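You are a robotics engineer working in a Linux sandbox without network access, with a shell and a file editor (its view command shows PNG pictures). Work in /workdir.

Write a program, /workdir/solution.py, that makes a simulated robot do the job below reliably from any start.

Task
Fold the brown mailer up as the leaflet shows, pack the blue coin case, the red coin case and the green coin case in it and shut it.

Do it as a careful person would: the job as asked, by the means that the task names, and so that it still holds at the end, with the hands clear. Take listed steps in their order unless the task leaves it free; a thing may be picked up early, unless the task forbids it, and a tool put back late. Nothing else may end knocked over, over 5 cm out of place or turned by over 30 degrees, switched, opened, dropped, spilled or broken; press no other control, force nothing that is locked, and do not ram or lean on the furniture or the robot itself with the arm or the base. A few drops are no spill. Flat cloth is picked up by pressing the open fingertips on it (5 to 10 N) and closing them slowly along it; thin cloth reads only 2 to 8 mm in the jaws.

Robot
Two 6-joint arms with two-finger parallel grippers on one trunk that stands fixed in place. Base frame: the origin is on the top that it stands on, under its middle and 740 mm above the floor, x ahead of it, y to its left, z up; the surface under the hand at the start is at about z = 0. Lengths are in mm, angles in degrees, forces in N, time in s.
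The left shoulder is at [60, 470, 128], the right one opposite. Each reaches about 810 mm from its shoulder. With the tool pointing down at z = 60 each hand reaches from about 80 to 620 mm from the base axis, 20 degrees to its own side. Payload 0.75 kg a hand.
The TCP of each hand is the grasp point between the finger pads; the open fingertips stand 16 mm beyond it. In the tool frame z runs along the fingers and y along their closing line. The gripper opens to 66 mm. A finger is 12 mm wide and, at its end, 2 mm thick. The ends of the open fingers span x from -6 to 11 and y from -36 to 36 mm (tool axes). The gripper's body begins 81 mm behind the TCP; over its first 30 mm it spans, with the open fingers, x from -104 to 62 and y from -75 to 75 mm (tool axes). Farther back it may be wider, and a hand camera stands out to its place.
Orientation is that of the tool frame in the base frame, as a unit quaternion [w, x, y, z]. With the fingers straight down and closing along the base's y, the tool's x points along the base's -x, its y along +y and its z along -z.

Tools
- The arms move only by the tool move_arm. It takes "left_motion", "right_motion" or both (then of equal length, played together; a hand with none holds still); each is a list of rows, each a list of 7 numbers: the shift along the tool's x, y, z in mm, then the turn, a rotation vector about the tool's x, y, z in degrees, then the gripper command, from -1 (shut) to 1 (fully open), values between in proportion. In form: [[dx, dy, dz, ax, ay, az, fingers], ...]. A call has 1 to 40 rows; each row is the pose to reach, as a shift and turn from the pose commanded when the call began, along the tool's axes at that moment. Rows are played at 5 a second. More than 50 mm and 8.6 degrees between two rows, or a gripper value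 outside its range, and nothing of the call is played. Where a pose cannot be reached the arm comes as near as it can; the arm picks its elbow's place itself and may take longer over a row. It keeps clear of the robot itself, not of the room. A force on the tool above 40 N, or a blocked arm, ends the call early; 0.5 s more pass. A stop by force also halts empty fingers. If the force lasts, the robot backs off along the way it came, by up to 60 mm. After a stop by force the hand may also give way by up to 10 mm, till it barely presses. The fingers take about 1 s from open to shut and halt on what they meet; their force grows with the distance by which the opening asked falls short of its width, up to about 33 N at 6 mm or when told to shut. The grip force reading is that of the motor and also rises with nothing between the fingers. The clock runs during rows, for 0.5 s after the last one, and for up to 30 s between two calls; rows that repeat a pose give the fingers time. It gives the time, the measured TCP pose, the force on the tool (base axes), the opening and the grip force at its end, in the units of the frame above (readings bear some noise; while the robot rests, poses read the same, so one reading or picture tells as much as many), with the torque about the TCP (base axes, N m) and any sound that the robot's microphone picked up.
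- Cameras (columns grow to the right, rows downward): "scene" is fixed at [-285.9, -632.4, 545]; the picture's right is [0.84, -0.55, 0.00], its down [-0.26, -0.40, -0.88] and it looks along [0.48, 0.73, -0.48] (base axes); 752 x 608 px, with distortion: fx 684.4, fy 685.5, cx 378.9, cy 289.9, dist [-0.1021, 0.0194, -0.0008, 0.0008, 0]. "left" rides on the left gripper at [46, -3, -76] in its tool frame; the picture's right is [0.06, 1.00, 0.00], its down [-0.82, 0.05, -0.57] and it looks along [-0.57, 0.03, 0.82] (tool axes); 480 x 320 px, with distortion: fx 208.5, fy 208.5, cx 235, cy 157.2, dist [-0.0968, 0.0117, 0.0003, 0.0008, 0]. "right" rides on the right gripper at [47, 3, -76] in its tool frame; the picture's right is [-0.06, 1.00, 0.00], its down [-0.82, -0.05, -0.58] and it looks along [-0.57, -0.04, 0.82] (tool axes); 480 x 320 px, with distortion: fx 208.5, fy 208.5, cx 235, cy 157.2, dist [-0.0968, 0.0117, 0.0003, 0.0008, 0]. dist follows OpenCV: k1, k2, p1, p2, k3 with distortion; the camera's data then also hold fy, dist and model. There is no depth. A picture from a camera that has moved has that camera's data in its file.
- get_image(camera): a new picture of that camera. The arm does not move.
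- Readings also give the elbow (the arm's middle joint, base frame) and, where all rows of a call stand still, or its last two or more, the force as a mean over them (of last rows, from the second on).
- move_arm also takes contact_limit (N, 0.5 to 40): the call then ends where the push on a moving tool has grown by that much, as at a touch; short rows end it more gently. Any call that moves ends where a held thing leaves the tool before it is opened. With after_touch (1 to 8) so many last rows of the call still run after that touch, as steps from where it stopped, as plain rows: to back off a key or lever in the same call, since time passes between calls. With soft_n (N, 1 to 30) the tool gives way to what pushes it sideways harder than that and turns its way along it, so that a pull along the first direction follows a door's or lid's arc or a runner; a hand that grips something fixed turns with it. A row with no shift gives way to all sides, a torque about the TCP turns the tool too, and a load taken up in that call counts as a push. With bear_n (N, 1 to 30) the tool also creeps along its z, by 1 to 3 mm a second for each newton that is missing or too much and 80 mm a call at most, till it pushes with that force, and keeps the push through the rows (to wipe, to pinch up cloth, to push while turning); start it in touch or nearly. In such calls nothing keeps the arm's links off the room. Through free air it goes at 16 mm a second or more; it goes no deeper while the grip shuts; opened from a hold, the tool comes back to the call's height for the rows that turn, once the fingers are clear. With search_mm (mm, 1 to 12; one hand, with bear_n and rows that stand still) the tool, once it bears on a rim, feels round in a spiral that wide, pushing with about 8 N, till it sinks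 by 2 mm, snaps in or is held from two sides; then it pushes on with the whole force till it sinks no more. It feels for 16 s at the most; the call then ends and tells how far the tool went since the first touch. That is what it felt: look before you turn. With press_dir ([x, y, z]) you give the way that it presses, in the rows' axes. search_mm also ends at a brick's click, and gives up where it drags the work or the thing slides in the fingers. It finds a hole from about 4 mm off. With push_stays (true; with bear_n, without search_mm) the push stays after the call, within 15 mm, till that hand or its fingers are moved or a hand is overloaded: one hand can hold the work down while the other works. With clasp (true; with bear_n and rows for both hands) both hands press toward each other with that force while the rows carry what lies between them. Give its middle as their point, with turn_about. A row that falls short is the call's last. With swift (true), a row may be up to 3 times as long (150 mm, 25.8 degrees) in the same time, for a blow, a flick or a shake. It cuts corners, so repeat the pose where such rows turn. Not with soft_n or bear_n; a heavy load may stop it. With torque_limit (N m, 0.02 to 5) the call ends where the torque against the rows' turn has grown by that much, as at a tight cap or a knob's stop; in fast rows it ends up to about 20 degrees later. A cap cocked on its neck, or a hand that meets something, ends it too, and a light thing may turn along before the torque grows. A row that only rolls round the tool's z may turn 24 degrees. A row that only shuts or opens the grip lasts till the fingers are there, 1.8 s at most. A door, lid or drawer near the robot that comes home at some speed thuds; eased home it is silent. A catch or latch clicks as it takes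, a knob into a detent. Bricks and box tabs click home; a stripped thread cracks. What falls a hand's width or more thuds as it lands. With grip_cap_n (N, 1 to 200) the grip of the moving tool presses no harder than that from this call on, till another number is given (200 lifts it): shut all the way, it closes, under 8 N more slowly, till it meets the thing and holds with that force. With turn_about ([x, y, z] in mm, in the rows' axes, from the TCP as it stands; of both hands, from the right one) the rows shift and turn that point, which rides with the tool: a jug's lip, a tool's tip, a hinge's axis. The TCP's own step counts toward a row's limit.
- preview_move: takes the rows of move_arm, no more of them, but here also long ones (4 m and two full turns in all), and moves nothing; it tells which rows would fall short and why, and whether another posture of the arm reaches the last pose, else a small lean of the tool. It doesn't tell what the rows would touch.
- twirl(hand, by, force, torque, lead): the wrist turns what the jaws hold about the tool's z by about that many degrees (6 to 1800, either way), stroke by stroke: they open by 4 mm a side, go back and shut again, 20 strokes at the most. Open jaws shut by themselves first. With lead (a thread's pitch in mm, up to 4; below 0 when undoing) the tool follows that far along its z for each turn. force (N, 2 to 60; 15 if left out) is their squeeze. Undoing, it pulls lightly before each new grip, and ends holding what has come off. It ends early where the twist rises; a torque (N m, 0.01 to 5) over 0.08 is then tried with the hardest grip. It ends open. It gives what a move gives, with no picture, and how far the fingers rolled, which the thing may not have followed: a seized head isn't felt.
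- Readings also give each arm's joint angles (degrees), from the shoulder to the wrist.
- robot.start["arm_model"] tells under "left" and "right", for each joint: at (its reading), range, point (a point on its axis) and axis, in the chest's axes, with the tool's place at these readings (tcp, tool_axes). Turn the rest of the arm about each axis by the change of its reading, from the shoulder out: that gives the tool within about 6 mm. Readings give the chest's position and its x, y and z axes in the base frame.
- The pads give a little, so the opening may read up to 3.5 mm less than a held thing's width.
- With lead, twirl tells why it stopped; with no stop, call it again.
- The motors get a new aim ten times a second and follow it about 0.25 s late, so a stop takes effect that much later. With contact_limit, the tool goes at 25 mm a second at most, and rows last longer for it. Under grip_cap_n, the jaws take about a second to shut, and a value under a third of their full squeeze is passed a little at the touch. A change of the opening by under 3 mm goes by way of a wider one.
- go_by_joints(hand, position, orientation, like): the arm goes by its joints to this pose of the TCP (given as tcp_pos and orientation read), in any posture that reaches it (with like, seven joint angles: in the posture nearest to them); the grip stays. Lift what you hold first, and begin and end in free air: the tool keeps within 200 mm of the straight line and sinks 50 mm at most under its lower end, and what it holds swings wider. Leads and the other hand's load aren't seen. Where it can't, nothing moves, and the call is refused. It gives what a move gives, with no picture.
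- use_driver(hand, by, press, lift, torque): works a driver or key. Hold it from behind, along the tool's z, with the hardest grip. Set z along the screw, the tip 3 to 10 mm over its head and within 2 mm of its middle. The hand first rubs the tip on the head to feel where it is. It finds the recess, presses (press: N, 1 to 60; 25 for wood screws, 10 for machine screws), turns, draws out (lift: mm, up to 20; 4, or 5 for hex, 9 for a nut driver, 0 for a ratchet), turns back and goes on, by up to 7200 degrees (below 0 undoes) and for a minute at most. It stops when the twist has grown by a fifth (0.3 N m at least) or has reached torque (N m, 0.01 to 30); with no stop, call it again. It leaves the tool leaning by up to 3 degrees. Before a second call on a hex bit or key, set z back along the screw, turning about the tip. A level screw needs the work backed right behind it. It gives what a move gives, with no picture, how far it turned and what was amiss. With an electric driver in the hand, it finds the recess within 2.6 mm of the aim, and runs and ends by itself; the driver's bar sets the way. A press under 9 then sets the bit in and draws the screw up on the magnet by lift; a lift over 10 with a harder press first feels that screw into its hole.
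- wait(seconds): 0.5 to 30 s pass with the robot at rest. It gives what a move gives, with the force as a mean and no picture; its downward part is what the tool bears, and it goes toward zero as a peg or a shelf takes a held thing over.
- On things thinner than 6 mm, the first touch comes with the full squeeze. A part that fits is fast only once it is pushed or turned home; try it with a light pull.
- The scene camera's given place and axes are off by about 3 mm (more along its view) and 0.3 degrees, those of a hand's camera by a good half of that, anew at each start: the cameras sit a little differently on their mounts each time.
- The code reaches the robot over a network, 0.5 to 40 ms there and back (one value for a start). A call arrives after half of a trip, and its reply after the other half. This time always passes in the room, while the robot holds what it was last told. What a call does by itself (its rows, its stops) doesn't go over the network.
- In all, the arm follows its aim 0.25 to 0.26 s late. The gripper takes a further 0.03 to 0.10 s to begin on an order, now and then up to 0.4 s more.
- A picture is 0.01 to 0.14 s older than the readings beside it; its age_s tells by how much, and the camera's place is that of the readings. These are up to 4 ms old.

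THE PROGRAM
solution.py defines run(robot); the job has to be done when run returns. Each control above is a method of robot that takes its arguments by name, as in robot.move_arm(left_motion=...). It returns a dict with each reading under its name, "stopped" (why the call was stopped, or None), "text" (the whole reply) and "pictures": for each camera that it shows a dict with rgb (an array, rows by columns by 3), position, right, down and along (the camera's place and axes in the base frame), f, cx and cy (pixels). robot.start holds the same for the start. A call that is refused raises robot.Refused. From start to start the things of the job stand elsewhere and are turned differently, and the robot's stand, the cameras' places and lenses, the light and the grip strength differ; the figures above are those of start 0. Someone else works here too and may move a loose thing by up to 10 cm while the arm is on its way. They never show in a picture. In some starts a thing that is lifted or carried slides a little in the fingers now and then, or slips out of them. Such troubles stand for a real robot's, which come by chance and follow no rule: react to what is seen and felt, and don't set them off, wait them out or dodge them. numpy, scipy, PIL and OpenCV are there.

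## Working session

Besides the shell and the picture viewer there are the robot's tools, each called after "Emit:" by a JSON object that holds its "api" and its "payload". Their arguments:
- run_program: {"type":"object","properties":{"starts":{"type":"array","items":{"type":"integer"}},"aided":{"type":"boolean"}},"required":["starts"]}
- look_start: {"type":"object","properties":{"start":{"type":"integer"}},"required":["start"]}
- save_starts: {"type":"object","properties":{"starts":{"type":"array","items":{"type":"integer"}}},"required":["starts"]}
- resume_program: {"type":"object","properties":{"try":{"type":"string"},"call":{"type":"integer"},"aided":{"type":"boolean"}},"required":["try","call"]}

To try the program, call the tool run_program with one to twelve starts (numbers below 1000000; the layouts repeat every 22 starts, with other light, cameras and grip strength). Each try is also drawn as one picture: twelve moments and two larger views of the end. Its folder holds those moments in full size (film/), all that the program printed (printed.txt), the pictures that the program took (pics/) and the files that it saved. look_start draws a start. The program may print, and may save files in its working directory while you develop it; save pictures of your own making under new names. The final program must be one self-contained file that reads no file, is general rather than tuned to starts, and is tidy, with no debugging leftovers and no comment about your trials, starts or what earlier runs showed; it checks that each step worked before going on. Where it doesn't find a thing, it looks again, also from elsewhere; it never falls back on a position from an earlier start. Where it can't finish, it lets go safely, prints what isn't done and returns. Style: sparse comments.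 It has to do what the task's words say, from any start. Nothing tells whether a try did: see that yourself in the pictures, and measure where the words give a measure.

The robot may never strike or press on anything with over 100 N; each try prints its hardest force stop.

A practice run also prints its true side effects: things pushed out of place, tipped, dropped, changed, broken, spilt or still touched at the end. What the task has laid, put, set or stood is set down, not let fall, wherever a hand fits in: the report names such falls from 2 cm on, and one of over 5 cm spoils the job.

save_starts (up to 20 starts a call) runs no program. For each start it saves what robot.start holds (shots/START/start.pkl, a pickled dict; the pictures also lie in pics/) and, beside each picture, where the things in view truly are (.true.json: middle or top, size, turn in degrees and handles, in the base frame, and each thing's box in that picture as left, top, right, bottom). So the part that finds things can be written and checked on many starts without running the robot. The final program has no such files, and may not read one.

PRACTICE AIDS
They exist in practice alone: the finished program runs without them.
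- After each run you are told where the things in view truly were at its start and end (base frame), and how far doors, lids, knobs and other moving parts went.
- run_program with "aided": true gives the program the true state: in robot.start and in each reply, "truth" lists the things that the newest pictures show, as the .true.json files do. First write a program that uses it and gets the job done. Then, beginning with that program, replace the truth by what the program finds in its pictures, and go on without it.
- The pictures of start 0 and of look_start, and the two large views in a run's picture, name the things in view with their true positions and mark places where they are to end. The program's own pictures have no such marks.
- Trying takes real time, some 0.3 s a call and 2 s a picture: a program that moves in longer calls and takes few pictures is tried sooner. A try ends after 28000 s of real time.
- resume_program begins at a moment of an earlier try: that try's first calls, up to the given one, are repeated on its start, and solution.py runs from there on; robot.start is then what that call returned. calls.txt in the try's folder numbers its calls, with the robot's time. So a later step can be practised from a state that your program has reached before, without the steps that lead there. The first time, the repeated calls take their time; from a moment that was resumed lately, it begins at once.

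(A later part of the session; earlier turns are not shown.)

Emit:
{"api": "run_program", "payload": {"starts": [20,42,128,26,85,125,21,115], "aided": true}}

```text
start 20: the program ran to its end; ended at 571 s after 402 calls; force stops 0; side effects: none; picture: runs/073_start20/film.png
truly, at the start (base frame, mm): brown mailer middle [69.0, 282.0, 2.0], turned -85.0 degrees; blue coin case middle [216.0, 29.0, 12.0], turned -175.0 degrees; brown mailer inside top [73.0, 282.0, 3.0], turned -85.0 degrees; red coin case middle [219.0, -56.0, 12.0], turned 177.0 degrees; green coin case middle [222.0, -141.0, 12.0], turned -172.0 degrees; microphone middle [465.0, -480.0, 96.0], turned -90.0 degrees; ring light middle [465.0, -380.0, 126.0], turned -90.0 degrees; red plug middle [336.0, -479.0, 6.0], turned 0.0 degrees; red plug middle [290.0, -479.0, 6.0], turned 0.0 degrees; yellow lead middle [225.0, -482.0, 3.0]; full nickel tube middle [415.0, 512.0, 42.0], turned 90.0 degrees; brown mailer tuck flap middle [315.0, 305.0, 2.0], turned to -0.0 degrees (shut 90.0, open 0.0); brown mailer left lid wing middle [227.0, 400.0, 2.0], turned to 0.0 degrees (shut 90.0, open 0.0); white push cap middle [350.0, 512.0, 7.0], turned 90.0 degrees; brown mailer lid middle [236.0, 297.0, 2.0], turned to -0.0 degrees (shut 90.0, open 0.0); full nickel tube middle [415.0, 575.0, 42.0], turned 90.0 degrees
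truly, at the end (base frame, mm): brown mailer middle [234.0, 204.0, 2.0], turned -110.0 degrees; grey goods tray middle [220.0, -68.0, 6.0], turned 179.0 degrees; brown mailer right wall top middle [202.0, 120.0, 60.0], turned to 78.0 degrees (shut 90.0, open 0.0); brown tray middle [460.0, -130.0, 15.0], turned -90.0 degrees; brown mailer right outer wall middle [201.0, 117.0, 31.0], turned to 89.6 degrees (shut 90.0, open 0.0); brown mailer right lid wing middle [208.0, 128.0, 38.0], turned to 95.5 degrees (shut 90.0, open 0.0); brown mailer right inner wall middle [204.0, 123.0, 32.0], turned to 101.1 degrees (shut 90.0, open 0.0); brown mailer right front ear middle [172.0, 131.0, 30.0], turned to 89.5 degrees (shut 90.0, open 0.0); brown mailer front wall middle [181.0, 224.0, 30.0], turned to 87.4 degrees (shut 90.0, open 0.0); brown mailer tuck flap middle [185.0, 222.0, 33.0], turned to 86.9 degrees (shut 90.0, open 0.0); brown mailer lid middle [237.0, 203.0, 59.0], turned to 92.2 degrees (shut 90.0, open 0.0); brown mailer back wall middle [287.0, 185.0, 31.0], turned to 88.5 degrees (shut 90.0, open 0.0); brown mailer left inner wall middle [264.0, 285.0, 32.0], turned to 99.7 degrees (shut 90.0, open 0.0); yellow plug middle [248.0, -356.0, 6.0], turned 0.0 degrees; yellow plug middle [202.0, -356.0, 6.0], turned 0.0 degrees; ring light middle [465.0, -380.0, 126.0], turned -90.0 degrees
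truly, parts that move: brown mailer tuck flap turns from 90 (shut) to 0 (open) degrees: -0 at the start, -0 to 116.5 on the way, 86.9 at the end; brown mailer left lid wing turns from 90 (shut) to 0 (open) degrees: 0 at the start, 0 to 170 on the way, 98.2 at the end; brown mailer lid turns from 90 (shut) to 0 (open) degrees: -0 at the start, -0 to 92.2 on the way, 92.2 at the end; brown mailer right outer wall turns from 90 (shut) to 0 (open) degrees: -0 at the start, -1.6 to 90.5 on the way, 89.6 at the end; brown mailer back wall turns from 90 (shut) to 0 (open) degrees: -0 at the start, -0 to 148.6 on the way, 88.5 at the end; brown mailer right back ear turns from 90 (shut) to 0 (open) degrees: 0 at the start, -29.3 to 154.4 on the way, 89.5 at the end; brown mailer front wall turns from 90 (shut) to 0 (open) degrees: 0 at the start, 0 to 143.5 on the way, 87.4 at the end; brown mailer right front ear turns from 90 (shut) to 0 (open) degrees: -0 at the start, -19.7 to 162.4 on the way, 89.5 at the end

start 42: the program ran to its end; ended at 629 s after 453 calls; force stops 1, the hardest at 41 N; side effects: none; picture: runs/073_start42/film.png
truly, at the start (base frame, mm): brown mailer middle [69.0, 282.0, 2.0], turned -85.0 degrees; blue coin case middle [216.0, 29.0, 12.0], turned -175.0 degrees; brown mailer inside top [73.0, 282.0, 3.0], turned -85.0 degrees; red coin case middle [219.0, -56.0, 12.0], turned 177.0 degrees; green coin case middle [222.0, -141.0, 12.0], turned -172.0 degrees; microphone middle [465.0, -480.0, 96.0], turned -90.0 degrees; ring light middle [465.0, -380.0, 126.0], turned -90.0 degrees; red plug middle [336.0, -479.0, 6.0], turned 0.0 degrees; red plug middle [290.0, -479.0, 6.0], turned 0.0 degrees; yellow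 lead middle [225.0, -482.0, 3.0]; full nickel tube middle [415.0, 512.0, 42.0], turned 90.0 degrees; full nickel tube middle [415.0, 575.0, 42.0], turned 90.0 degrees; white push cap middle [350.0, 512.0, 7.0], turned 90.0 degrees; white push cap middle [350.0, 575.0, 7.0], turned 90.0 degrees; full nickel tube middle [415.0, 637.0, 42.0], turned 90.0 degrees; brown mailer left lid wing middle [227.0, 400.0, 2.0], turned to 0.0 degrees (shut 90.0, open 0.0)
truly, at the end (base frame, mm): brown mailer middle [198.0, 221.0, 2.0], turned -99.0 degrees; blue coin case middle [207.0, 249.0, 11.0], turned 169.0 degrees; brown mailer inside top [202.0, 220.0, 3.0], turned -99.0 degrees; red coin case middle [196.0, 190.0, 11.0], turned 171.0 degrees; green coin case middle [203.0, 218.0, 27.0], turned -100.0 degrees; brown mailer tuck flap middle [172.0, 225.0, 152.0], turned to 60.1 degrees (shut 90.0, open 0.0); grey goods tray middle [222.0, -58.0, 6.0], turned 174.0 degrees; brown tray middle [460.0, -130.0, 15.0], turned -90.0 degrees; brown mailer right lid wing middle [194.0, 141.0, 96.0], turned to 96.8 degrees (shut 90.0, open 0.0); brown mailer left lid wing middle [218.0, 299.0, 96.0], turned to 96.5 degrees (shut 90.0, open 0.0); brown mailer lid middle [224.0, 217.0, 106.0], turned to 29.0 degrees (shut 90.0, open 0.0); brown mailer right wall top middle [184.0, 132.0, 60.0], turned to 78.6 degrees (shut 90.0, open 0.0); brown mailer front wall middle [141.0, 230.0, 30.0], turned to 86.8 degrees (shut 90.0, open 0.0); brown mailer right outer wall middle [184.0, 129.0, 31.0], turned to 89.6 degrees (shut 90.0, open 0.0); brown mailer left wall top middle [211.0, 310.0, 60.0], turned to 81.1 degrees (shut 90.0, open 0.0); brown mailer right inner wall middle [185.0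, 136.0, 32.0], turned to 100.5 degrees (shut 90.0, open 0.0)
truly, parts that move: brown mailer left lid wing turns from 90 (shut) to 0 (open) degrees: 0 at the start, 0 to 168.2 on the way, 96.5 at the end; brown mailer right outer wall turns from 90 (shut) to 0 (open) degrees: -0 at the start, -1.2 to 90.5 on the way, 89.6 at the end; brown mailer back wall turns from 90 (shut) to 0 (open) degrees: -0 at the start, -0 to 148.4 on the way, 91.3 at the end; brown mailer front wall turns from 90 (shut) to 0 (open) degrees: 0 at the start, 0 to 142.1 on the way, 86.8 at the end; brown mailer right front ear turns from 90 (shut) to 0 (open) degrees: -0 at the start, -15.8 to 164.3 on the way, 89.5 at the end; brown mailer lid turns from 90 (shut) to 0 (open) degrees: -0 at the start, -0 to 57.2 on the way, 29 at the end; brown mailer right lid wing turns from 90 (shut) to 0 (open) degrees: 0 at the start, -0.1 to 167.5 on the way, 96.8 at the end; brown mailer left back ear turns from 90 (shut) to 0 (open) degrees: 0 at the start, -11.9 to 156.1 on the way, 89.6 at the end
Letting go: stopped in row 4 (left hand): the held thing left the tool; the commanded pose is now the measured one.
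Letting go: stopped in row 5 (left hand): the force on the tool passed its limit at 41 N (the readings are from after the stop); the commanded pose is now the measured one.

start 128: the program ran to its end; ended at 661 s after 471 calls; force stops 0; side effects: none; picture: runs/073_start128/film.png
truly, at the start (base frame, mm): brown mailer middle [63.0, 230.0, 2.0], turned -103.0 degrees; blue coin case middle [149.0, -64.0, 12.0], turned -153.0 degrees; red coin case middle [184.0, -141.0, 12.0], turned -161.0 degrees; green coin case middle [218.0, -219.0, 12.0], turned -150.0 degrees; brown tray middle [460.0, -130.0, 15.0], turned -90.0 degrees; brown mailer left lid wing middle [250.0, 292.0, 2.0], turned to 0.0 degrees (shut 90.0, open 0.0); grey goods tray middle [184.0, -141.0, 6.0], turned -156.0 degrees; brown mailer right lid wing middle [203.0, 91.0, 2.0], turned to 0.0 degrees (shut 90.0, open 0.0); brown mailer left back ear middle [170.0, 322.0, 2.0], turned to 0.0 degrees (shut 90.0, open 0.0); brown mailer tuck flap middle [303.0, 174.0, 2.0], turned to -0.0 degrees (shut 90.0, open 0.0); red cloth middle [432.0, 230.0, 10.0], its own corners [[387.0, 423.0, 1.0], [374.0, 38.0, 1.0], [503.0, 37.0, 1.0], [478.0, 425.0, 2.0]], 41% lying open; full nickel tube middle [415.0, 513.0, 42.0], turned 90.0 degrees; brown mailer lid middle [226.0, 192.0, 2.0], turned to -0.0 degrees (shut 90.0, open 0.0); white push cap middle [350.0, 513.0, 7.0], turned 90.0 degrees; brown mailer back wall middle [145.0, 211.0, 2.0], turned to -0.0 degrees (shut 90.0, open 0.0); brown mailer right back ear middle [118.0, 100.0, 2.0], turned to 0.0 degrees (shut 90.0, open 0.0)
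truly, at the end (base frame, mm): brown mailer middle [200.0, 137.0, 2.0], turned -110.0 degrees; brown mailer right wall top middle [169.0, 52.0, 60.0], turned to 80.0 degrees (shut 90.0, open 0.0); grey goods tray middle [184.0, -140.0, 6.0], turned -158.0 degrees; brown mailer right lid wing middle [174.0, 61.0, 39.0], turned to 94.9 degrees (shut 90.0, open 0.0); brown mailer right outer wall middle [168.0, 49.0, 31.0], turned to 89.6 degrees (shut 90.0, open 0.0); brown mailer right inner wall middle [170.0, 56.0, 32.0], turned to 99.2 degrees (shut 90.0, open 0.0); brown mailer back wall middle [252.0, 118.0, 31.0], turned to 89.2 degrees (shut 90.0, open 0.0); brown tray middle [460.0, -130.0, 15.0], turned -90.0 degrees; brown mailer right front ear middle [137.0, 64.0, 31.0], turned to 89.5 degrees (shut 90.0, open 0.0); brown mailer lid middle [202.0, 136.0, 60.0], turned to 90.4 degrees (shut 90.0, open 0.0); brown mailer tuck flap middle [151.0, 155.0, 35.0], turned to 88.3 degrees (shut 90.0, open 0.0); brown mailer front wall middle [145.0, 157.0, 30.0], turned to 84.7 degrees (shut 90.0, open 0.0); brown mailer left wall top middle [231.0, 222.0, 60.0], turned to 78.3 degrees (shut 90.0, open 0.0); brown mailer left front ear middle [200.0, 233.0, 31.0], turned to 89.5 degrees (shut 90.0, open 0.0); brown mailer left inner wall middle [230.0, 218.0, 32.0], turned to 100.8 degrees (shut 90.0, open 0.0); brown mailer left outer wall middle [232.0, 225.0, 31.0], turned to 89.6 degrees (shut 90.0, open 0.0)
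truly, parts that move: brown mailer left lid wing turns from 90 (shut) to 0 (open) degrees: 0 at the start, 0 to 167.4 on the way, 96.6 at the end; brown mailer right lid wing turns from 90 (shut) to 0 (open) degrees: 0 at the start, -0.2 to 165 on the way, 94.9 at the end; brown mailer left back ear turns from 90 (shut) to 0 (open) degrees: 0 at the start, -11.8 to 166 on the way, 89.5 at the end; brown mailer tuck flap turns from 90 (shut) to 0 (open) degrees: -0 at the start, -0 to 125.2 on the way, 88.3 at the end; brown mailer lid turns from 90 (shut) to 0 (open) degrees: -0 at the start, -0 to 90.4 on the way, 90.4 at the end; brown mailer back wall turns from 90 (shut) to 0 (open) degrees: -0 at the start, -0 to 148 on the way, 89.2 at the end; brown mailer right back ear turns from 90 (shut) to 0 (open) degrees: 0 at the start, -27.9 to 153.2 on the way, 89.5 at the end; brown mailer front wall turns from 90 (shut) to 0 (open) degrees: 0 at the start, 0 to 142 on the way, 84.7 at the end
Letting go: the tuck has met the front wall.
Letting go: stopped in row 4 (left hand): the held thing left the tool; the commanded pose is now the measured one.

start 26: the program ran to its end; ended at 657 s after 459 calls; force stops 0; side effects: none; picture: runs/073_start26/film.png
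truly, at the start (base frame, mm): brown mailer middle [29.0, 206.0, 2.0], turned -79.0 degrees; blue coin case middle [146.0, -70.0, 12.0], turned -160.0 degrees; brown mailer inside top [33.0, 207.0, 3.0], turned -79.0 degrees; red coin case middle [171.0, -151.0, 12.0], turned -168.0 degrees; green coin case middle [197.0, -233.0, 12.0], turned -157.0 degrees; brown tray middle [460.0, -130.0, 15.0], turned -90.0 degrees; red cloth middle [432.0, 230.0, 10.0], its own corners [[387.0, 423.0, 1.0], [374.0, 37.0, 1.0], [503.0, 37.0, 1.0], [478.0, 425.0, 2.0]], 41% lying open; brown mailer tuck flap middle [271.0, 255.0, 2.0], turned to -0.0 degrees (shut 90.0, open 0.0); brown mailer right lid wing middle [215.0, 138.0, 2.0], turned to 0.0 degrees (shut 90.0, open 0.0); grey goods tray middle [171.0, -151.0, 6.0], turned -163.0 degrees; leaflet middle [625.0, 224.0, 133.0], turned -88.0 degrees; brown mailer lid middle [193.0, 239.0, 2.0], turned to -0.0 degrees (shut 90.0, open 0.0); brown mailer right back ear middle [133.0, 111.0, 2.0], turned to 0.0 degrees (shut 90.0, open 0.0); full nickel tube middle [415.0, 512.0, 42.0], turned 90.0 degrees; brown mailer left lid wing middle [174.0, 341.0, 2.0], turned to 0.0 degrees (shut 90.0, open 0.0); white push cap middle [350.0, 512.0, 7.0], turned 90.0 degrees
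truly, at the end (base frame, mm): brown mailer middle [194.0, 127.0, 2.0], turned -107.0 degrees; brown mailer right wall top middle [168.0, 40.0, 60.0], turned to 78.3 degrees (shut 90.0, open 0.0); brown mailer right outer wall middle [167.0, 37.0, 31.0], turned to 89.6 degrees (shut 90.0, open 0.0); brown mailer right lid wing middle [173.0, 50.0, 37.0], turned to 96.7 degrees (shut 90.0, open 0.0); brown mailer right inner wall middle [169.0, 44.0, 32.0], turned to 100.9 degrees (shut 90.0, open 0.0); grey goods tray middle [172.0, -155.0, 6.0], turned -164.0 degrees; brown mailer back wall middle [248.0, 111.0, 31.0], turned to 90.1 degrees (shut 90.0, open 0.0); brown mailer right front ear middle [137.0, 50.0, 30.0], turned to 89.5 degrees (shut 90.0, open 0.0); brown mailer lid middle [196.0, 126.0, 58.0], turned to 91.5 degrees (shut 90.0, open 0.0); brown tray middle [460.0, -130.0, 15.0], turned -90.0 degrees; brown mailer left wall top middle [221.0, 213.0, 60.0], turned to 80.6 degrees (shut 90.0, open 0.0); brown mailer front wall middle [140.0, 143.0, 30.0], turned to 87.2 degrees (shut 90.0, open 0.0); brown mailer tuck flap middle [144.0, 142.0, 31.0], turned to 87.8 degrees (shut 90.0, open 0.0); brown mailer left inner wall middle [220.0, 209.0, 32.0], turned to 98.6 degrees (shut 90.0, open 0.0); brown mailer left outer wall middle [222.0, 216.0, 31.0], turned to 89.6 degrees (shut 90.0, open 0.0); yellow plug middle [248.0, -356.0, 6.0], turned 0.0 degrees
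truly, parts that move: brown mailer tuck flap turns from 90 (shut) to 0 (open) degrees: -0 at the start, -0 to 124 on the way, 87.8 at the end; brown mailer right lid wing turns from 90 (shut) to 0 (open) degrees: 0 at the start, -1.3 to 167.4 on the way, 96.7 at the end; brown mailer lid turns from 90 (shut) to 0 (open) degrees: -0 at the start, -0 to 91.5 on the way, 91.5 at the end; brown mailer right back ear turns from 90 (shut) to 0 (open) degrees: 0 at the start, -29.5 to 152.4 on the way, 89.5 at the end; brown mailer left lid wing turns from 90 (shut) to 0 (open) degrees: 0 at the start, 0 to 169 on the way, 96.9 at the end; brown mailer back wall turns from 90 (shut) to 0 (open) degrees: -0 at the start, -0 to 148.7 on the way, 90.1 at the end; brown mailer left back ear turns from 90 (shut) to 0 (open) degrees: 0 at the start, -12.5 to 154 on the way, 89.6 at the end; brown mailer left outer wall turns from 90 (shut) to 0 (open) degrees: -0 at the start, -0 to 90.5 on the way, 89.6 at the end
Letting go: stopped in row 4 (left hand): the held thing left the tool; the commanded pose is now the measured one.
Letting go: stopped in row 4 (left hand): the held thing left the tool; the commanded pose is now the measured one.

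start 85: the program ran to its end; ended at 555 s after 380 calls; force stops 0; side effects: none; picture: runs/073_start85/film.png
truly, at the start (base frame, mm): brown mailer middle [86.0, 197.0, 2.0], turned -86.0 degrees; blue coin case middle [205.0, -269.0, 12.0], turned 69.0 degrees; brown mailer inside top [90.0, 197.0, 3.0], turned -86.0 degrees; red coin case middle [127.0, -235.0, 12.0], turned 61.0 degrees; green coin case middle [50.0, -200.0, 12.0], turned 72.0 degrees; brown tray middle [460.0, -230.0, 15.0], turned -90.0 degrees; red cloth middle [432.0, 130.0, 10.0], its own corners [[387.0, 323.0, 1.0], [374.0, -62.0, 1.0], [503.0, -63.0, 1.0], [478.0, 325.0, 2.0]], 41% lying open; brown mailer right lid wing middle [261.0, 106.0, 2.0], turned to 0.0 degrees (shut 90.0, open 0.0); brown mailer tuck flap middle [332.0, 214.0, 2.0], turned to -0.0 degrees (shut 90.0, open 0.0); brown mailer lid middle [253.0, 209.0, 2.0], turned to -0.0 degrees (shut 90.0, open 0.0); brown mailer right back ear middle [177.0, 89.0, 2.0], turned to 0.0 degrees (shut 90.0, open 0.0); ring light middle [465.0, -480.0, 126.0], turned -90.0 degrees; leaflet middle [615.0, 163.0, 133.0], turned -92.0 degrees; brown mailer back wall middle [170.0, 203.0, 2.0], turned to -0.0 degrees (shut 90.0, open 0.0); brown mailer right wall top middle [96.0, 42.0, 2.0], turned to 0.0 degrees (shut 90.0, open 0.0); brown mailer right outer wall middle [94.0, 75.0, 2.0], turned to -0.0 degrees (shut 90.0, open 0.0)
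truly, at the end (base frame, mm): brown mailer middle [208.0, 120.0, 2.0], turned -109.0 degrees; brown mailer back wall middle [262.0, 102.0, 31.0], turned to 86.1 degrees (shut 90.0, open 0.0); brown mailer lid middle [213.0, 118.0, 58.0], turned to 95.4 degrees (shut 90.0, open 0.0); brown mailer right back ear middle [211.0, 24.0, 31.0], turned to 89.5 degrees (shut 90.0, open 0.0); brown mailer tuck flap middle [160.0, 136.0, 31.0], turned to 83.4 degrees (shut 90.0, open 0.0); brown mailer front wall middle [154.0, 138.0, 30.0], turned to 87.0 degrees (shut 90.0, open 0.0); brown mailer right lid wing middle [188.0, 43.0, 37.0], turned to 97.1 degrees (shut 90.0, open 0.0); brown mailer right wall top middle [179.0, 34.0, 60.0], turned to 81.0 degrees (shut 90.0, open 0.0); brown mailer right inner wall middle [180.0, 38.0, 32.0], turned to 98.2 degrees (shut 90.0, open 0.0); brown mailer left wall top middle [237.0, 205.0, 60.0], turned to 81.2 degrees (shut 90.0, open 0.0); brown mailer right outer wall middle [178.0, 31.0, 31.0], turned to 89.5 degrees (shut 90.0, open 0.0); brown mailer right front ear middle [148.0, 45.0, 30.0], turned to 89.5 degrees (shut 90.0, open 0.0); red cloth middle [432.0, 130.0, 10.0], its own corners [[387.0, 323.0, 1.0], [374.0, -62.0, 1.0], [503.0, -63.0, 1.0], [478.0, 325.0, 2.0]], 41% lying open; brown mailer left inner wall middle [236.0, 202.0, 32.0], turned to 98.0 degrees (shut 90.0, open 0.0); brown mailer left outer wall middle [238.0, 209.0, 31.0], turned to 89.5 degrees (shut 90.0, open 0.0); leaflet middle [615.0, 163.0, 133.0], turned -92.0 degrees
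truly, parts that move: brown mailer right lid wing turns from 90 (shut) to 0 (open) degrees: 0 at the start, -1.8 to 167.9 on the way, 97.1 at the end; brown mailer tuck flap turns from 90 (shut) to 0 (open) degrees: -0 at the start, -0 to 112.3 on the way, 83.4 at the end; brown mailer lid turns from 90 (shut) to 0 (open) degrees: -0 at the start, -0 to 95.4 on the way, 95.4 at the end; brown mailer right back ear turns from 90 (shut) to 0 (open) degrees: 0 at the start, -27.9 to 157.8 on the way, 89.5 at the end; brown mailer back wall turns from 90 (shut) to 0 (open) degrees: -0 at the start, -0 to 148.3 on the way, 86.1 at the end; brown mailer right wall top turns from 90 (shut) to 0 (open) degrees: 0 at the start, 0 to 91 on the way, 81 at the end; brown mailer right outer wall turns from 90 (shut) to 0 (open) degrees: -0 at the start, -1.3 to 90.6 on the way, 89.5 at the end; brown mailer left outer wall turns from 90 (shut) to 0 (open) degrees: -0 at the start, -0.1 to 90.6 on the way, 89.5 at the end

start 125: the program ran to its end; ended at 629 s after 437 calls; force stops 0; side effects: none; picture: runs/073_start125/film.png
truly, at the start (base frame, mm): brown mailer middle [59.0, 179.0, 2.0], turned -101.0 degrees; blue coin case middle [59.0, -228.0, 12.0], turned -98.0 degrees; brown mailer inside top [63.0, 178.0, 3.0], turned -101.0 degrees; red coin case middle [142.0, -244.0, 12.0], turned -106.0 degrees; green coin case middle [226.0, -259.0, 12.0], turned -95.0 degrees; brown mailer right lid wing middle [204.0, 45.0, 2.0], turned to 0.0 degrees (shut 90.0, open 0.0); brown mailer tuck flap middle [301.0, 130.0, 2.0], turned to -0.0 degrees (shut 90.0, open 0.0); brown tray middle [460.0, -230.0, 15.0], turned -90.0 degrees; brown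 mailer lid middle [223.0, 146.0, 2.0], turned to -0.0 degrees (shut 90.0, open 0.0); brown mailer right back ear middle [118.0, 51.0, 2.0], turned to 0.0 degrees (shut 90.0, open 0.0); ring light middle [465.0, -480.0, 126.0], turned -90.0 degrees; red cloth middle [432.0, 130.0, 10.0], its own corners [[387.0, 323.0, 1.0], [374.0, -62.0, 1.0], [503.0, -63.0, 1.0], [478.0, 325.0, 2.0]], 41% lying open; brown mailer back wall middle [142.0, 162.0, 2.0], turned to -0.0 degrees (shut 90.0, open 0.0); brown mailer left lid wing middle [244.0, 247.0, 2.0], turned to 0.0 degrees (shut 90.0, open 0.0); brown mailer right outer wall middle [35.0, 59.0, 2.0], turned to -0.0 degrees (shut 90.0, open 0.0); brown mailer right inner wall middle [22.0, -4.0, 2.0], turned to 0.0 degrees (shut 90.0, open 0.0)
truly, at the end (base frame, mm): brown mailer back wall middle [235.0, 118.0, 31.0], turned to 91.3 degrees (shut 90.0, open 0.0); brown mailer lid middle [183.0, 135.0, 60.0], turned to 87.8 degrees (shut 90.0, open 0.0); brown mailer tuck flap middle [132.0, 151.0, 36.0], turned to 90.9 degrees (shut 90.0, open 0.0); brown mailer right wall top middle [156.0, 49.0, 60.0], turned to 81.0 degrees (shut 90.0, open 0.0); brown mailer front wall middle [127.0, 152.0, 30.0], turned to 83.5 degrees (shut 90.0, open 0.0); brown mailer right lid wing middle [158.0, 59.0, 39.0], turned to 95.7 degrees (shut 90.0, open 0.0); brown mailer right inner wall middle [157.0, 52.0, 32.0], turned to 98.2 degrees (shut 90.0, open 0.0); brown mailer right outer wall middle [155.0, 46.0, 31.0], turned to 89.6 degrees (shut 90.0, open 0.0); brown mailer left wall top middle [210.0, 221.0, 60.0], turned to 80.6 degrees (shut 90.0, open 0.0); brown mailer right front ear middle [123.0, 59.0, 32.0], turned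 to 89.5 degrees (shut 90.0, open 0.0); brown mailer left inner wall middle [209.0, 217.0, 32.0], turned to 98.6 degrees (shut 90.0, open 0.0); brown mailer left outer wall middle [211.0, 224.0, 31.0], turned to 89.6 degrees (shut 90.0, open 0.0); red cloth middle [432.0, 130.0, 10.0], its own corners [[387.0, 323.0, 1.0], [374.0, -62.0, 1.0], [503.0, -63.0, 1.0], [478.0, 325.0, 2.0]], 41% lying open; leaflet middle [619.0, 138.0, 133.0], turned -93.0 degrees; white push cap middle [350.0, 413.0, 7.0], turned 90.0 degrees; grey goods tray middle [142.0, -244.0, 6.0], turned -101.0 degrees
truly, parts that move: brown mailer right lid wing turns from 90 (shut) to 0 (open) degrees: 0 at the start, 0 to 166.9 on the way, 95.7 at the end; brown mailer tuck flap turns from 90 (shut) to 0 (open) degrees: -0 at the start, -0 to 126.5 on the way, 90.9 at the end; brown mailer lid turns from 90 (shut) to 0 (open) degrees: -0 at the start, -0.1 to 87.8 on the way, 87.8 at the end; brown mailer right back ear turns from 90 (shut) to 0 (open) degrees: 0 at the start, -28.2 to 151.9 on the way, 89.5 at the end; brown mailer back wall turns from 90 (shut) to 0 (open) degrees: -0 at the start, -0 to 148.4 on the way, 91.3 at the end; brown mailer left lid wing turns from 90 (shut) to 0 (open) degrees: 0 at the start, -0.3 to 167.8 on the way, 96.8 at the end; brown mailer right outer wall turns from 90 (shut) to 0 (open) degrees: -0 at the start, -0.1 to 90.6 on the way, 89.6 at the end; brown mailer right inner wall turns from 90 (shut) to 0 (open) degrees: 0 at the start, 0 to 113.7 on the way, 98.2 at the end
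Letting go: the tuck has met the front wall.
Letting go: stopped in row 4 (left hand): the held thing left the tool; the commanded pose is now the measured one.

start 21: the program ran to its end; ended at 539 s after 380 calls; force stops 0; side effects: none; picture: runs/073_start21/film.png
truly, at the start (base frame, mm): brown mailer middle [95.0, 196.0, 2.0], turned -107.0 degrees; blue coin case middle [52.0, -250.0, 12.0], turned -61.0 degrees; red coin case middle [129.0, -213.0, 12.0], turned -69.0 degrees; green coin case middle [205.0, -177.0, 12.0], turned -58.0 degrees; brown mailer tuck flap middle [330.0, 123.0, 2.0], turned to -0.0 degrees (shut 90.0, open 0.0); red cloth middle [432.0, 130.0, 10.0], its own corners [[387.0, 323.0, 1.0], [374.0, -63.0, 1.0], [503.0, -63.0, 1.0], [478.0, 325.0, 2.0]], 41% lying open; brown tray middle [460.0, -230.0, 15.0], turned -90.0 degrees; brown mailer lid middle [254.0, 146.0, 2.0], turned to -0.0 degrees (shut 90.0, open 0.0); brown mailer right lid wing middle [224.0, 48.0, 2.0], turned to 0.0 degrees (shut 90.0, open 0.0); brown mailer left lid wing middle [286.0, 245.0, 2.0], turned to 0.0 degrees (shut 90.0, open 0.0); brown mailer back wall middle [175.0, 171.0, 2.0], turned to -0.0 degrees (shut 90.0, open 0.0); brown mailer right back ear middle [140.0, 62.0, 2.0], turned to 0.0 degrees (shut 90.0, open 0.0); brown mailer left back ear middle [208.0, 281.0, 2.0], turned to 0.0 degrees (shut 90.0, open 0.0); leaflet middle [622.0, 119.0, 133.0], turned -95.0 degrees; grey goods tray middle [129.0, -213.0, 6.0], turned -64.0 degrees; ring light middle [465.0, -480.0, 126.0], turned -90.0 degrees
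truly, at the end (base frame, mm): brown mailer middle [210.0, 125.0, 2.0], turned -108.0 degrees; brown mailer back wall middle [264.0, 107.0, 31.0], turned to 87.0 degrees (shut 90.0, open 0.0); brown mailer lid middle [214.0, 123.0, 59.0], turned to 93.8 degrees (shut 90.0, open 0.0); brown mailer right back ear middle [212.0, 29.0, 30.0], turned to 89.5 degrees (shut 90.0, open 0.0); brown mailer tuck flap middle [162.0, 141.0, 32.0], turned to 85.2 degrees (shut 90.0, open 0.0); brown mailer right lid wing middle [189.0, 48.0, 38.0], turned to 96.6 degrees (shut 90.0, open 0.0); brown mailer front wall middle [156.0, 143.0, 30.0], turned to 87.8 degrees (shut 90.0, open 0.0); brown mailer right wall top middle [181.0, 39.0, 60.0], turned to 79.7 degrees (shut 90.0, open 0.0); brown mailer right inner wall middle [183.0, 43.0, 32.0], turned to 99.5 degrees (shut 90.0, open 0.0); brown mailer left wall top middle [238.0, 210.0, 60.0], turned to 80.7 degrees (shut 90.0, open 0.0); brown mailer right outer wall middle [180.0, 36.0, 31.0], turned to 89.6 degrees (shut 90.0, open 0.0); red cloth middle [432.0, 130.0, 10.0], its own corners [[387.0, 323.0, 1.0], [374.0, -63.0, 1.0], [503.0, -63.0, 1.0], [478.0, 325.0, 2.0]], 41% lying open; brown mailer left inner wall middle [237.0, 207.0, 32.0], turned to 98.5 degrees (shut 90.0, open 0.0); brown mailer right front ear middle [151.0, 49.0, 30.0], turned to 89.5 degrees (shut 90.0, open 0.0); brown mailer left outer wall middle [239.0, 213.0, 31.0], turned to 89.6 degrees (shut 90.0, open 0.0); leaflet middle [622.0, 119.0, 133.0], turned -95.0 degrees
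truly, parts that move: brown mailer tuck flap turns from 90 (shut) to 0 (open) degrees: -0 at the start, -0 to 114.6 on the way, 85.2 at the end; brown mailer lid turns from 90 (shut) to 0 (open) degrees: -0 at the start, -0 to 93.8 on the way, 93.8 at the end; brown mailer right lid wing turns from 90 (shut) to 0 (open) degrees: 0 at the start, 0 to 167.2 on the way, 96.6 at the end; brown mailer left lid wing turns from 90 (shut) to 0 (open) degrees: 0 at the start, 0 to 167.9 on the way, 97.1 at the end; brown mailer back wall turns from 90 (shut) to 0 (open) degrees: -0 at the start, -0 to 147 on the way, 87 at the end; brown mailer right back ear turns from 90 (shut) to 0 (open) degrees: 0 at the start, -25.5 to 153.6 on the way, 89.5 at the end; brown mailer left back ear turns from 90 (shut) to 0 (open) degrees: 0 at the start, -10 to 161.7 on the way, 89.5 at the end; brown mailer front wall turns from 90 (shut) to 0 (open) degrees: 0 at the start, 0 to 141.6 on the way, 87.8 at the end

start 115: the program ran to its end; ended at 712 s after 502 calls; force stops 0; side effects: none; picture: runs/073_start115/film.png
truly, at the start (base frame, mm): brown mailer middle [126.0, 250.0, 2.0], turned -86.0 degrees; blue coin case middle [68.0, -147.0, 12.0], turned -85.0 degrees; brown mailer inside top [130.0, 250.0, 3.0], turned -86.0 degrees; red coin case middle [153.0, -144.0, 12.0], turned -93.0 degrees; green coin case middle [238.0, -141.0, 12.0], turned -82.0 degrees; brown mailer right back ear middle [217.0, 142.0, 2.0], turned to -0.0 degrees (shut 90.0, open 0.0); brown mailer right inner wall middle [139.0, 64.0, 2.0], turned to -0.0 degrees (shut 90.0, open 0.0); brown mailer right lid wing middle [301.0, 159.0, 2.0], turned to -0.0 degrees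 (shut 90.0, open 0.0); brown mailer right wall top middle [137.0, 95.0, 2.0], turned to -0.0 degrees (shut 90.0, open 0.0); grey goods tray middle [153.0, -144.0, 6.0], turned -88.0 degrees; brown mailer right outer wall middle [135.0, 128.0, 2.0], turned to 0.0 degrees (shut 90.0, open 0.0); red cloth middle [432.0, 180.0, 10.0], its own corners [[387.0, 373.0, 1.0], [374.0, -12.0, 1.0], [503.0, -13.0, 1.0], [478.0, 375.0, 2.0]], 41% lying open; brown tray middle [460.0, -180.0, 15.0], turned -90.0 degrees; brown mailer lid middle [293.0, 262.0, 2.0], turned to 0.3 degrees (shut 90.0, open 0.0); brown mailer tuck flap middle [372.0, 268.0, 3.0], turned to 0.1 degrees (shut 90.0, open 0.0); brown mailer back wall middle [210.0, 256.0, 2.0], turned to 0.2 degrees (shut 90.0, open 0.0)
truly, at the end (base frame, mm): brown mailer middle [200.0, 127.0, 2.0], turned -110.0 degrees; brown mailer back wall middle [254.0, 108.0, 31.0], turned to 87.3 degrees (shut 90.0, open 0.0); brown mailer lid middle [204.0, 125.0, 60.0], turned to 92.2 degrees (shut 90.0, open 0.0); brown mailer right back ear middle [200.0, 31.0, 30.0], turned to 89.5 degrees (shut 90.0, open 0.0); brown mailer tuck flap middle [152.0, 144.0, 35.0], turned to 86.6 degrees (shut 90.0, open 0.0); brown mailer right lid wing middle [176.0, 50.0, 39.0], turned to 95.9 degrees (shut 90.0, open 0.0); brown mailer front wall middle [146.0, 146.0, 30.0], turned to 87.0 degrees (shut 90.0, open 0.0); brown mailer right wall top middle [170.0, 42.0, 60.0], turned to 80.9 degrees (shut 90.0, open 0.0); brown mailer right inner wall middle [171.0, 45.0, 32.0], turned to 98.3 degrees (shut 90.0, open 0.0); brown mailer right outer wall middle [169.0, 39.0, 31.0], turned to 89.6 degrees (shut 90.0, open 0.0); brown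 mailer left wall top middle [230.0, 212.0, 60.0], turned to 80.8 degrees (shut 90.0, open 0.0); brown mailer right front ear middle [139.0, 53.0, 30.0], turned to 89.5 degrees (shut 90.0, open 0.0); brown mailer left inner wall middle [229.0, 208.0, 32.0], turned to 98.4 degrees (shut 90.0, open 0.0); brown mailer left outer wall middle [231.0, 215.0, 31.0], turned to 89.6 degrees (shut 90.0, open 0.0); red cloth middle [456.0, 189.0, 9.0], its own corners [[385.0, 358.0, 1.0], [390.0, 49.0, 1.0], [499.0, -12.0, 1.0], [509.0, 372.0, 2.0]], 42% lying open; grey goods tray middle [153.0, -144.0, 6.0], turned -88.0 degrees
truly, parts that move: brown mailer right back ear turns from 90 (shut) to 0 (open) degrees: -0 at the start, -27.8 to 150.1 on the way, 89.5 at the end; brown mailer right inner wall turns from 90 (shut) to 0 (open) degrees: -0 at the start, -0.1 to 110.4 on the way, 98.3 at the end; brown mailer right lid wing turns from 90 (shut) to 0 (open) degrees: -0 at the start, -0 to 166.6 on the way, 95.9 at the end; brown mailer right wall top turns from 90 (shut) to 0 (open) degrees: -0 at the start, -0.1 to 96.7 on the way, 80.9 at the end; brown mailer right outer wall turns from 90 (shut) to 0 (open) degrees: 0 at the start, -0.1 to 90.5 on the way, 89.6 at the end; brown mailer lid turns from 90 (shut) to 0 (open) degrees: 0.3 at the start, -0 to 92.2 on the way, 92.2 at the end; brown mailer tuck flap turns from 90 (shut) to 0 (open) degrees: 0.1 at the start, -1.3 to 116.5 on the way, 86.6 at the end; brown mailer back wall turns from 90 (shut) to 0 (open) degrees: 0.2 at the start, 0 to 148 on the way, 87.3 at the end
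Letting go: the cloth clings to the blank.
```

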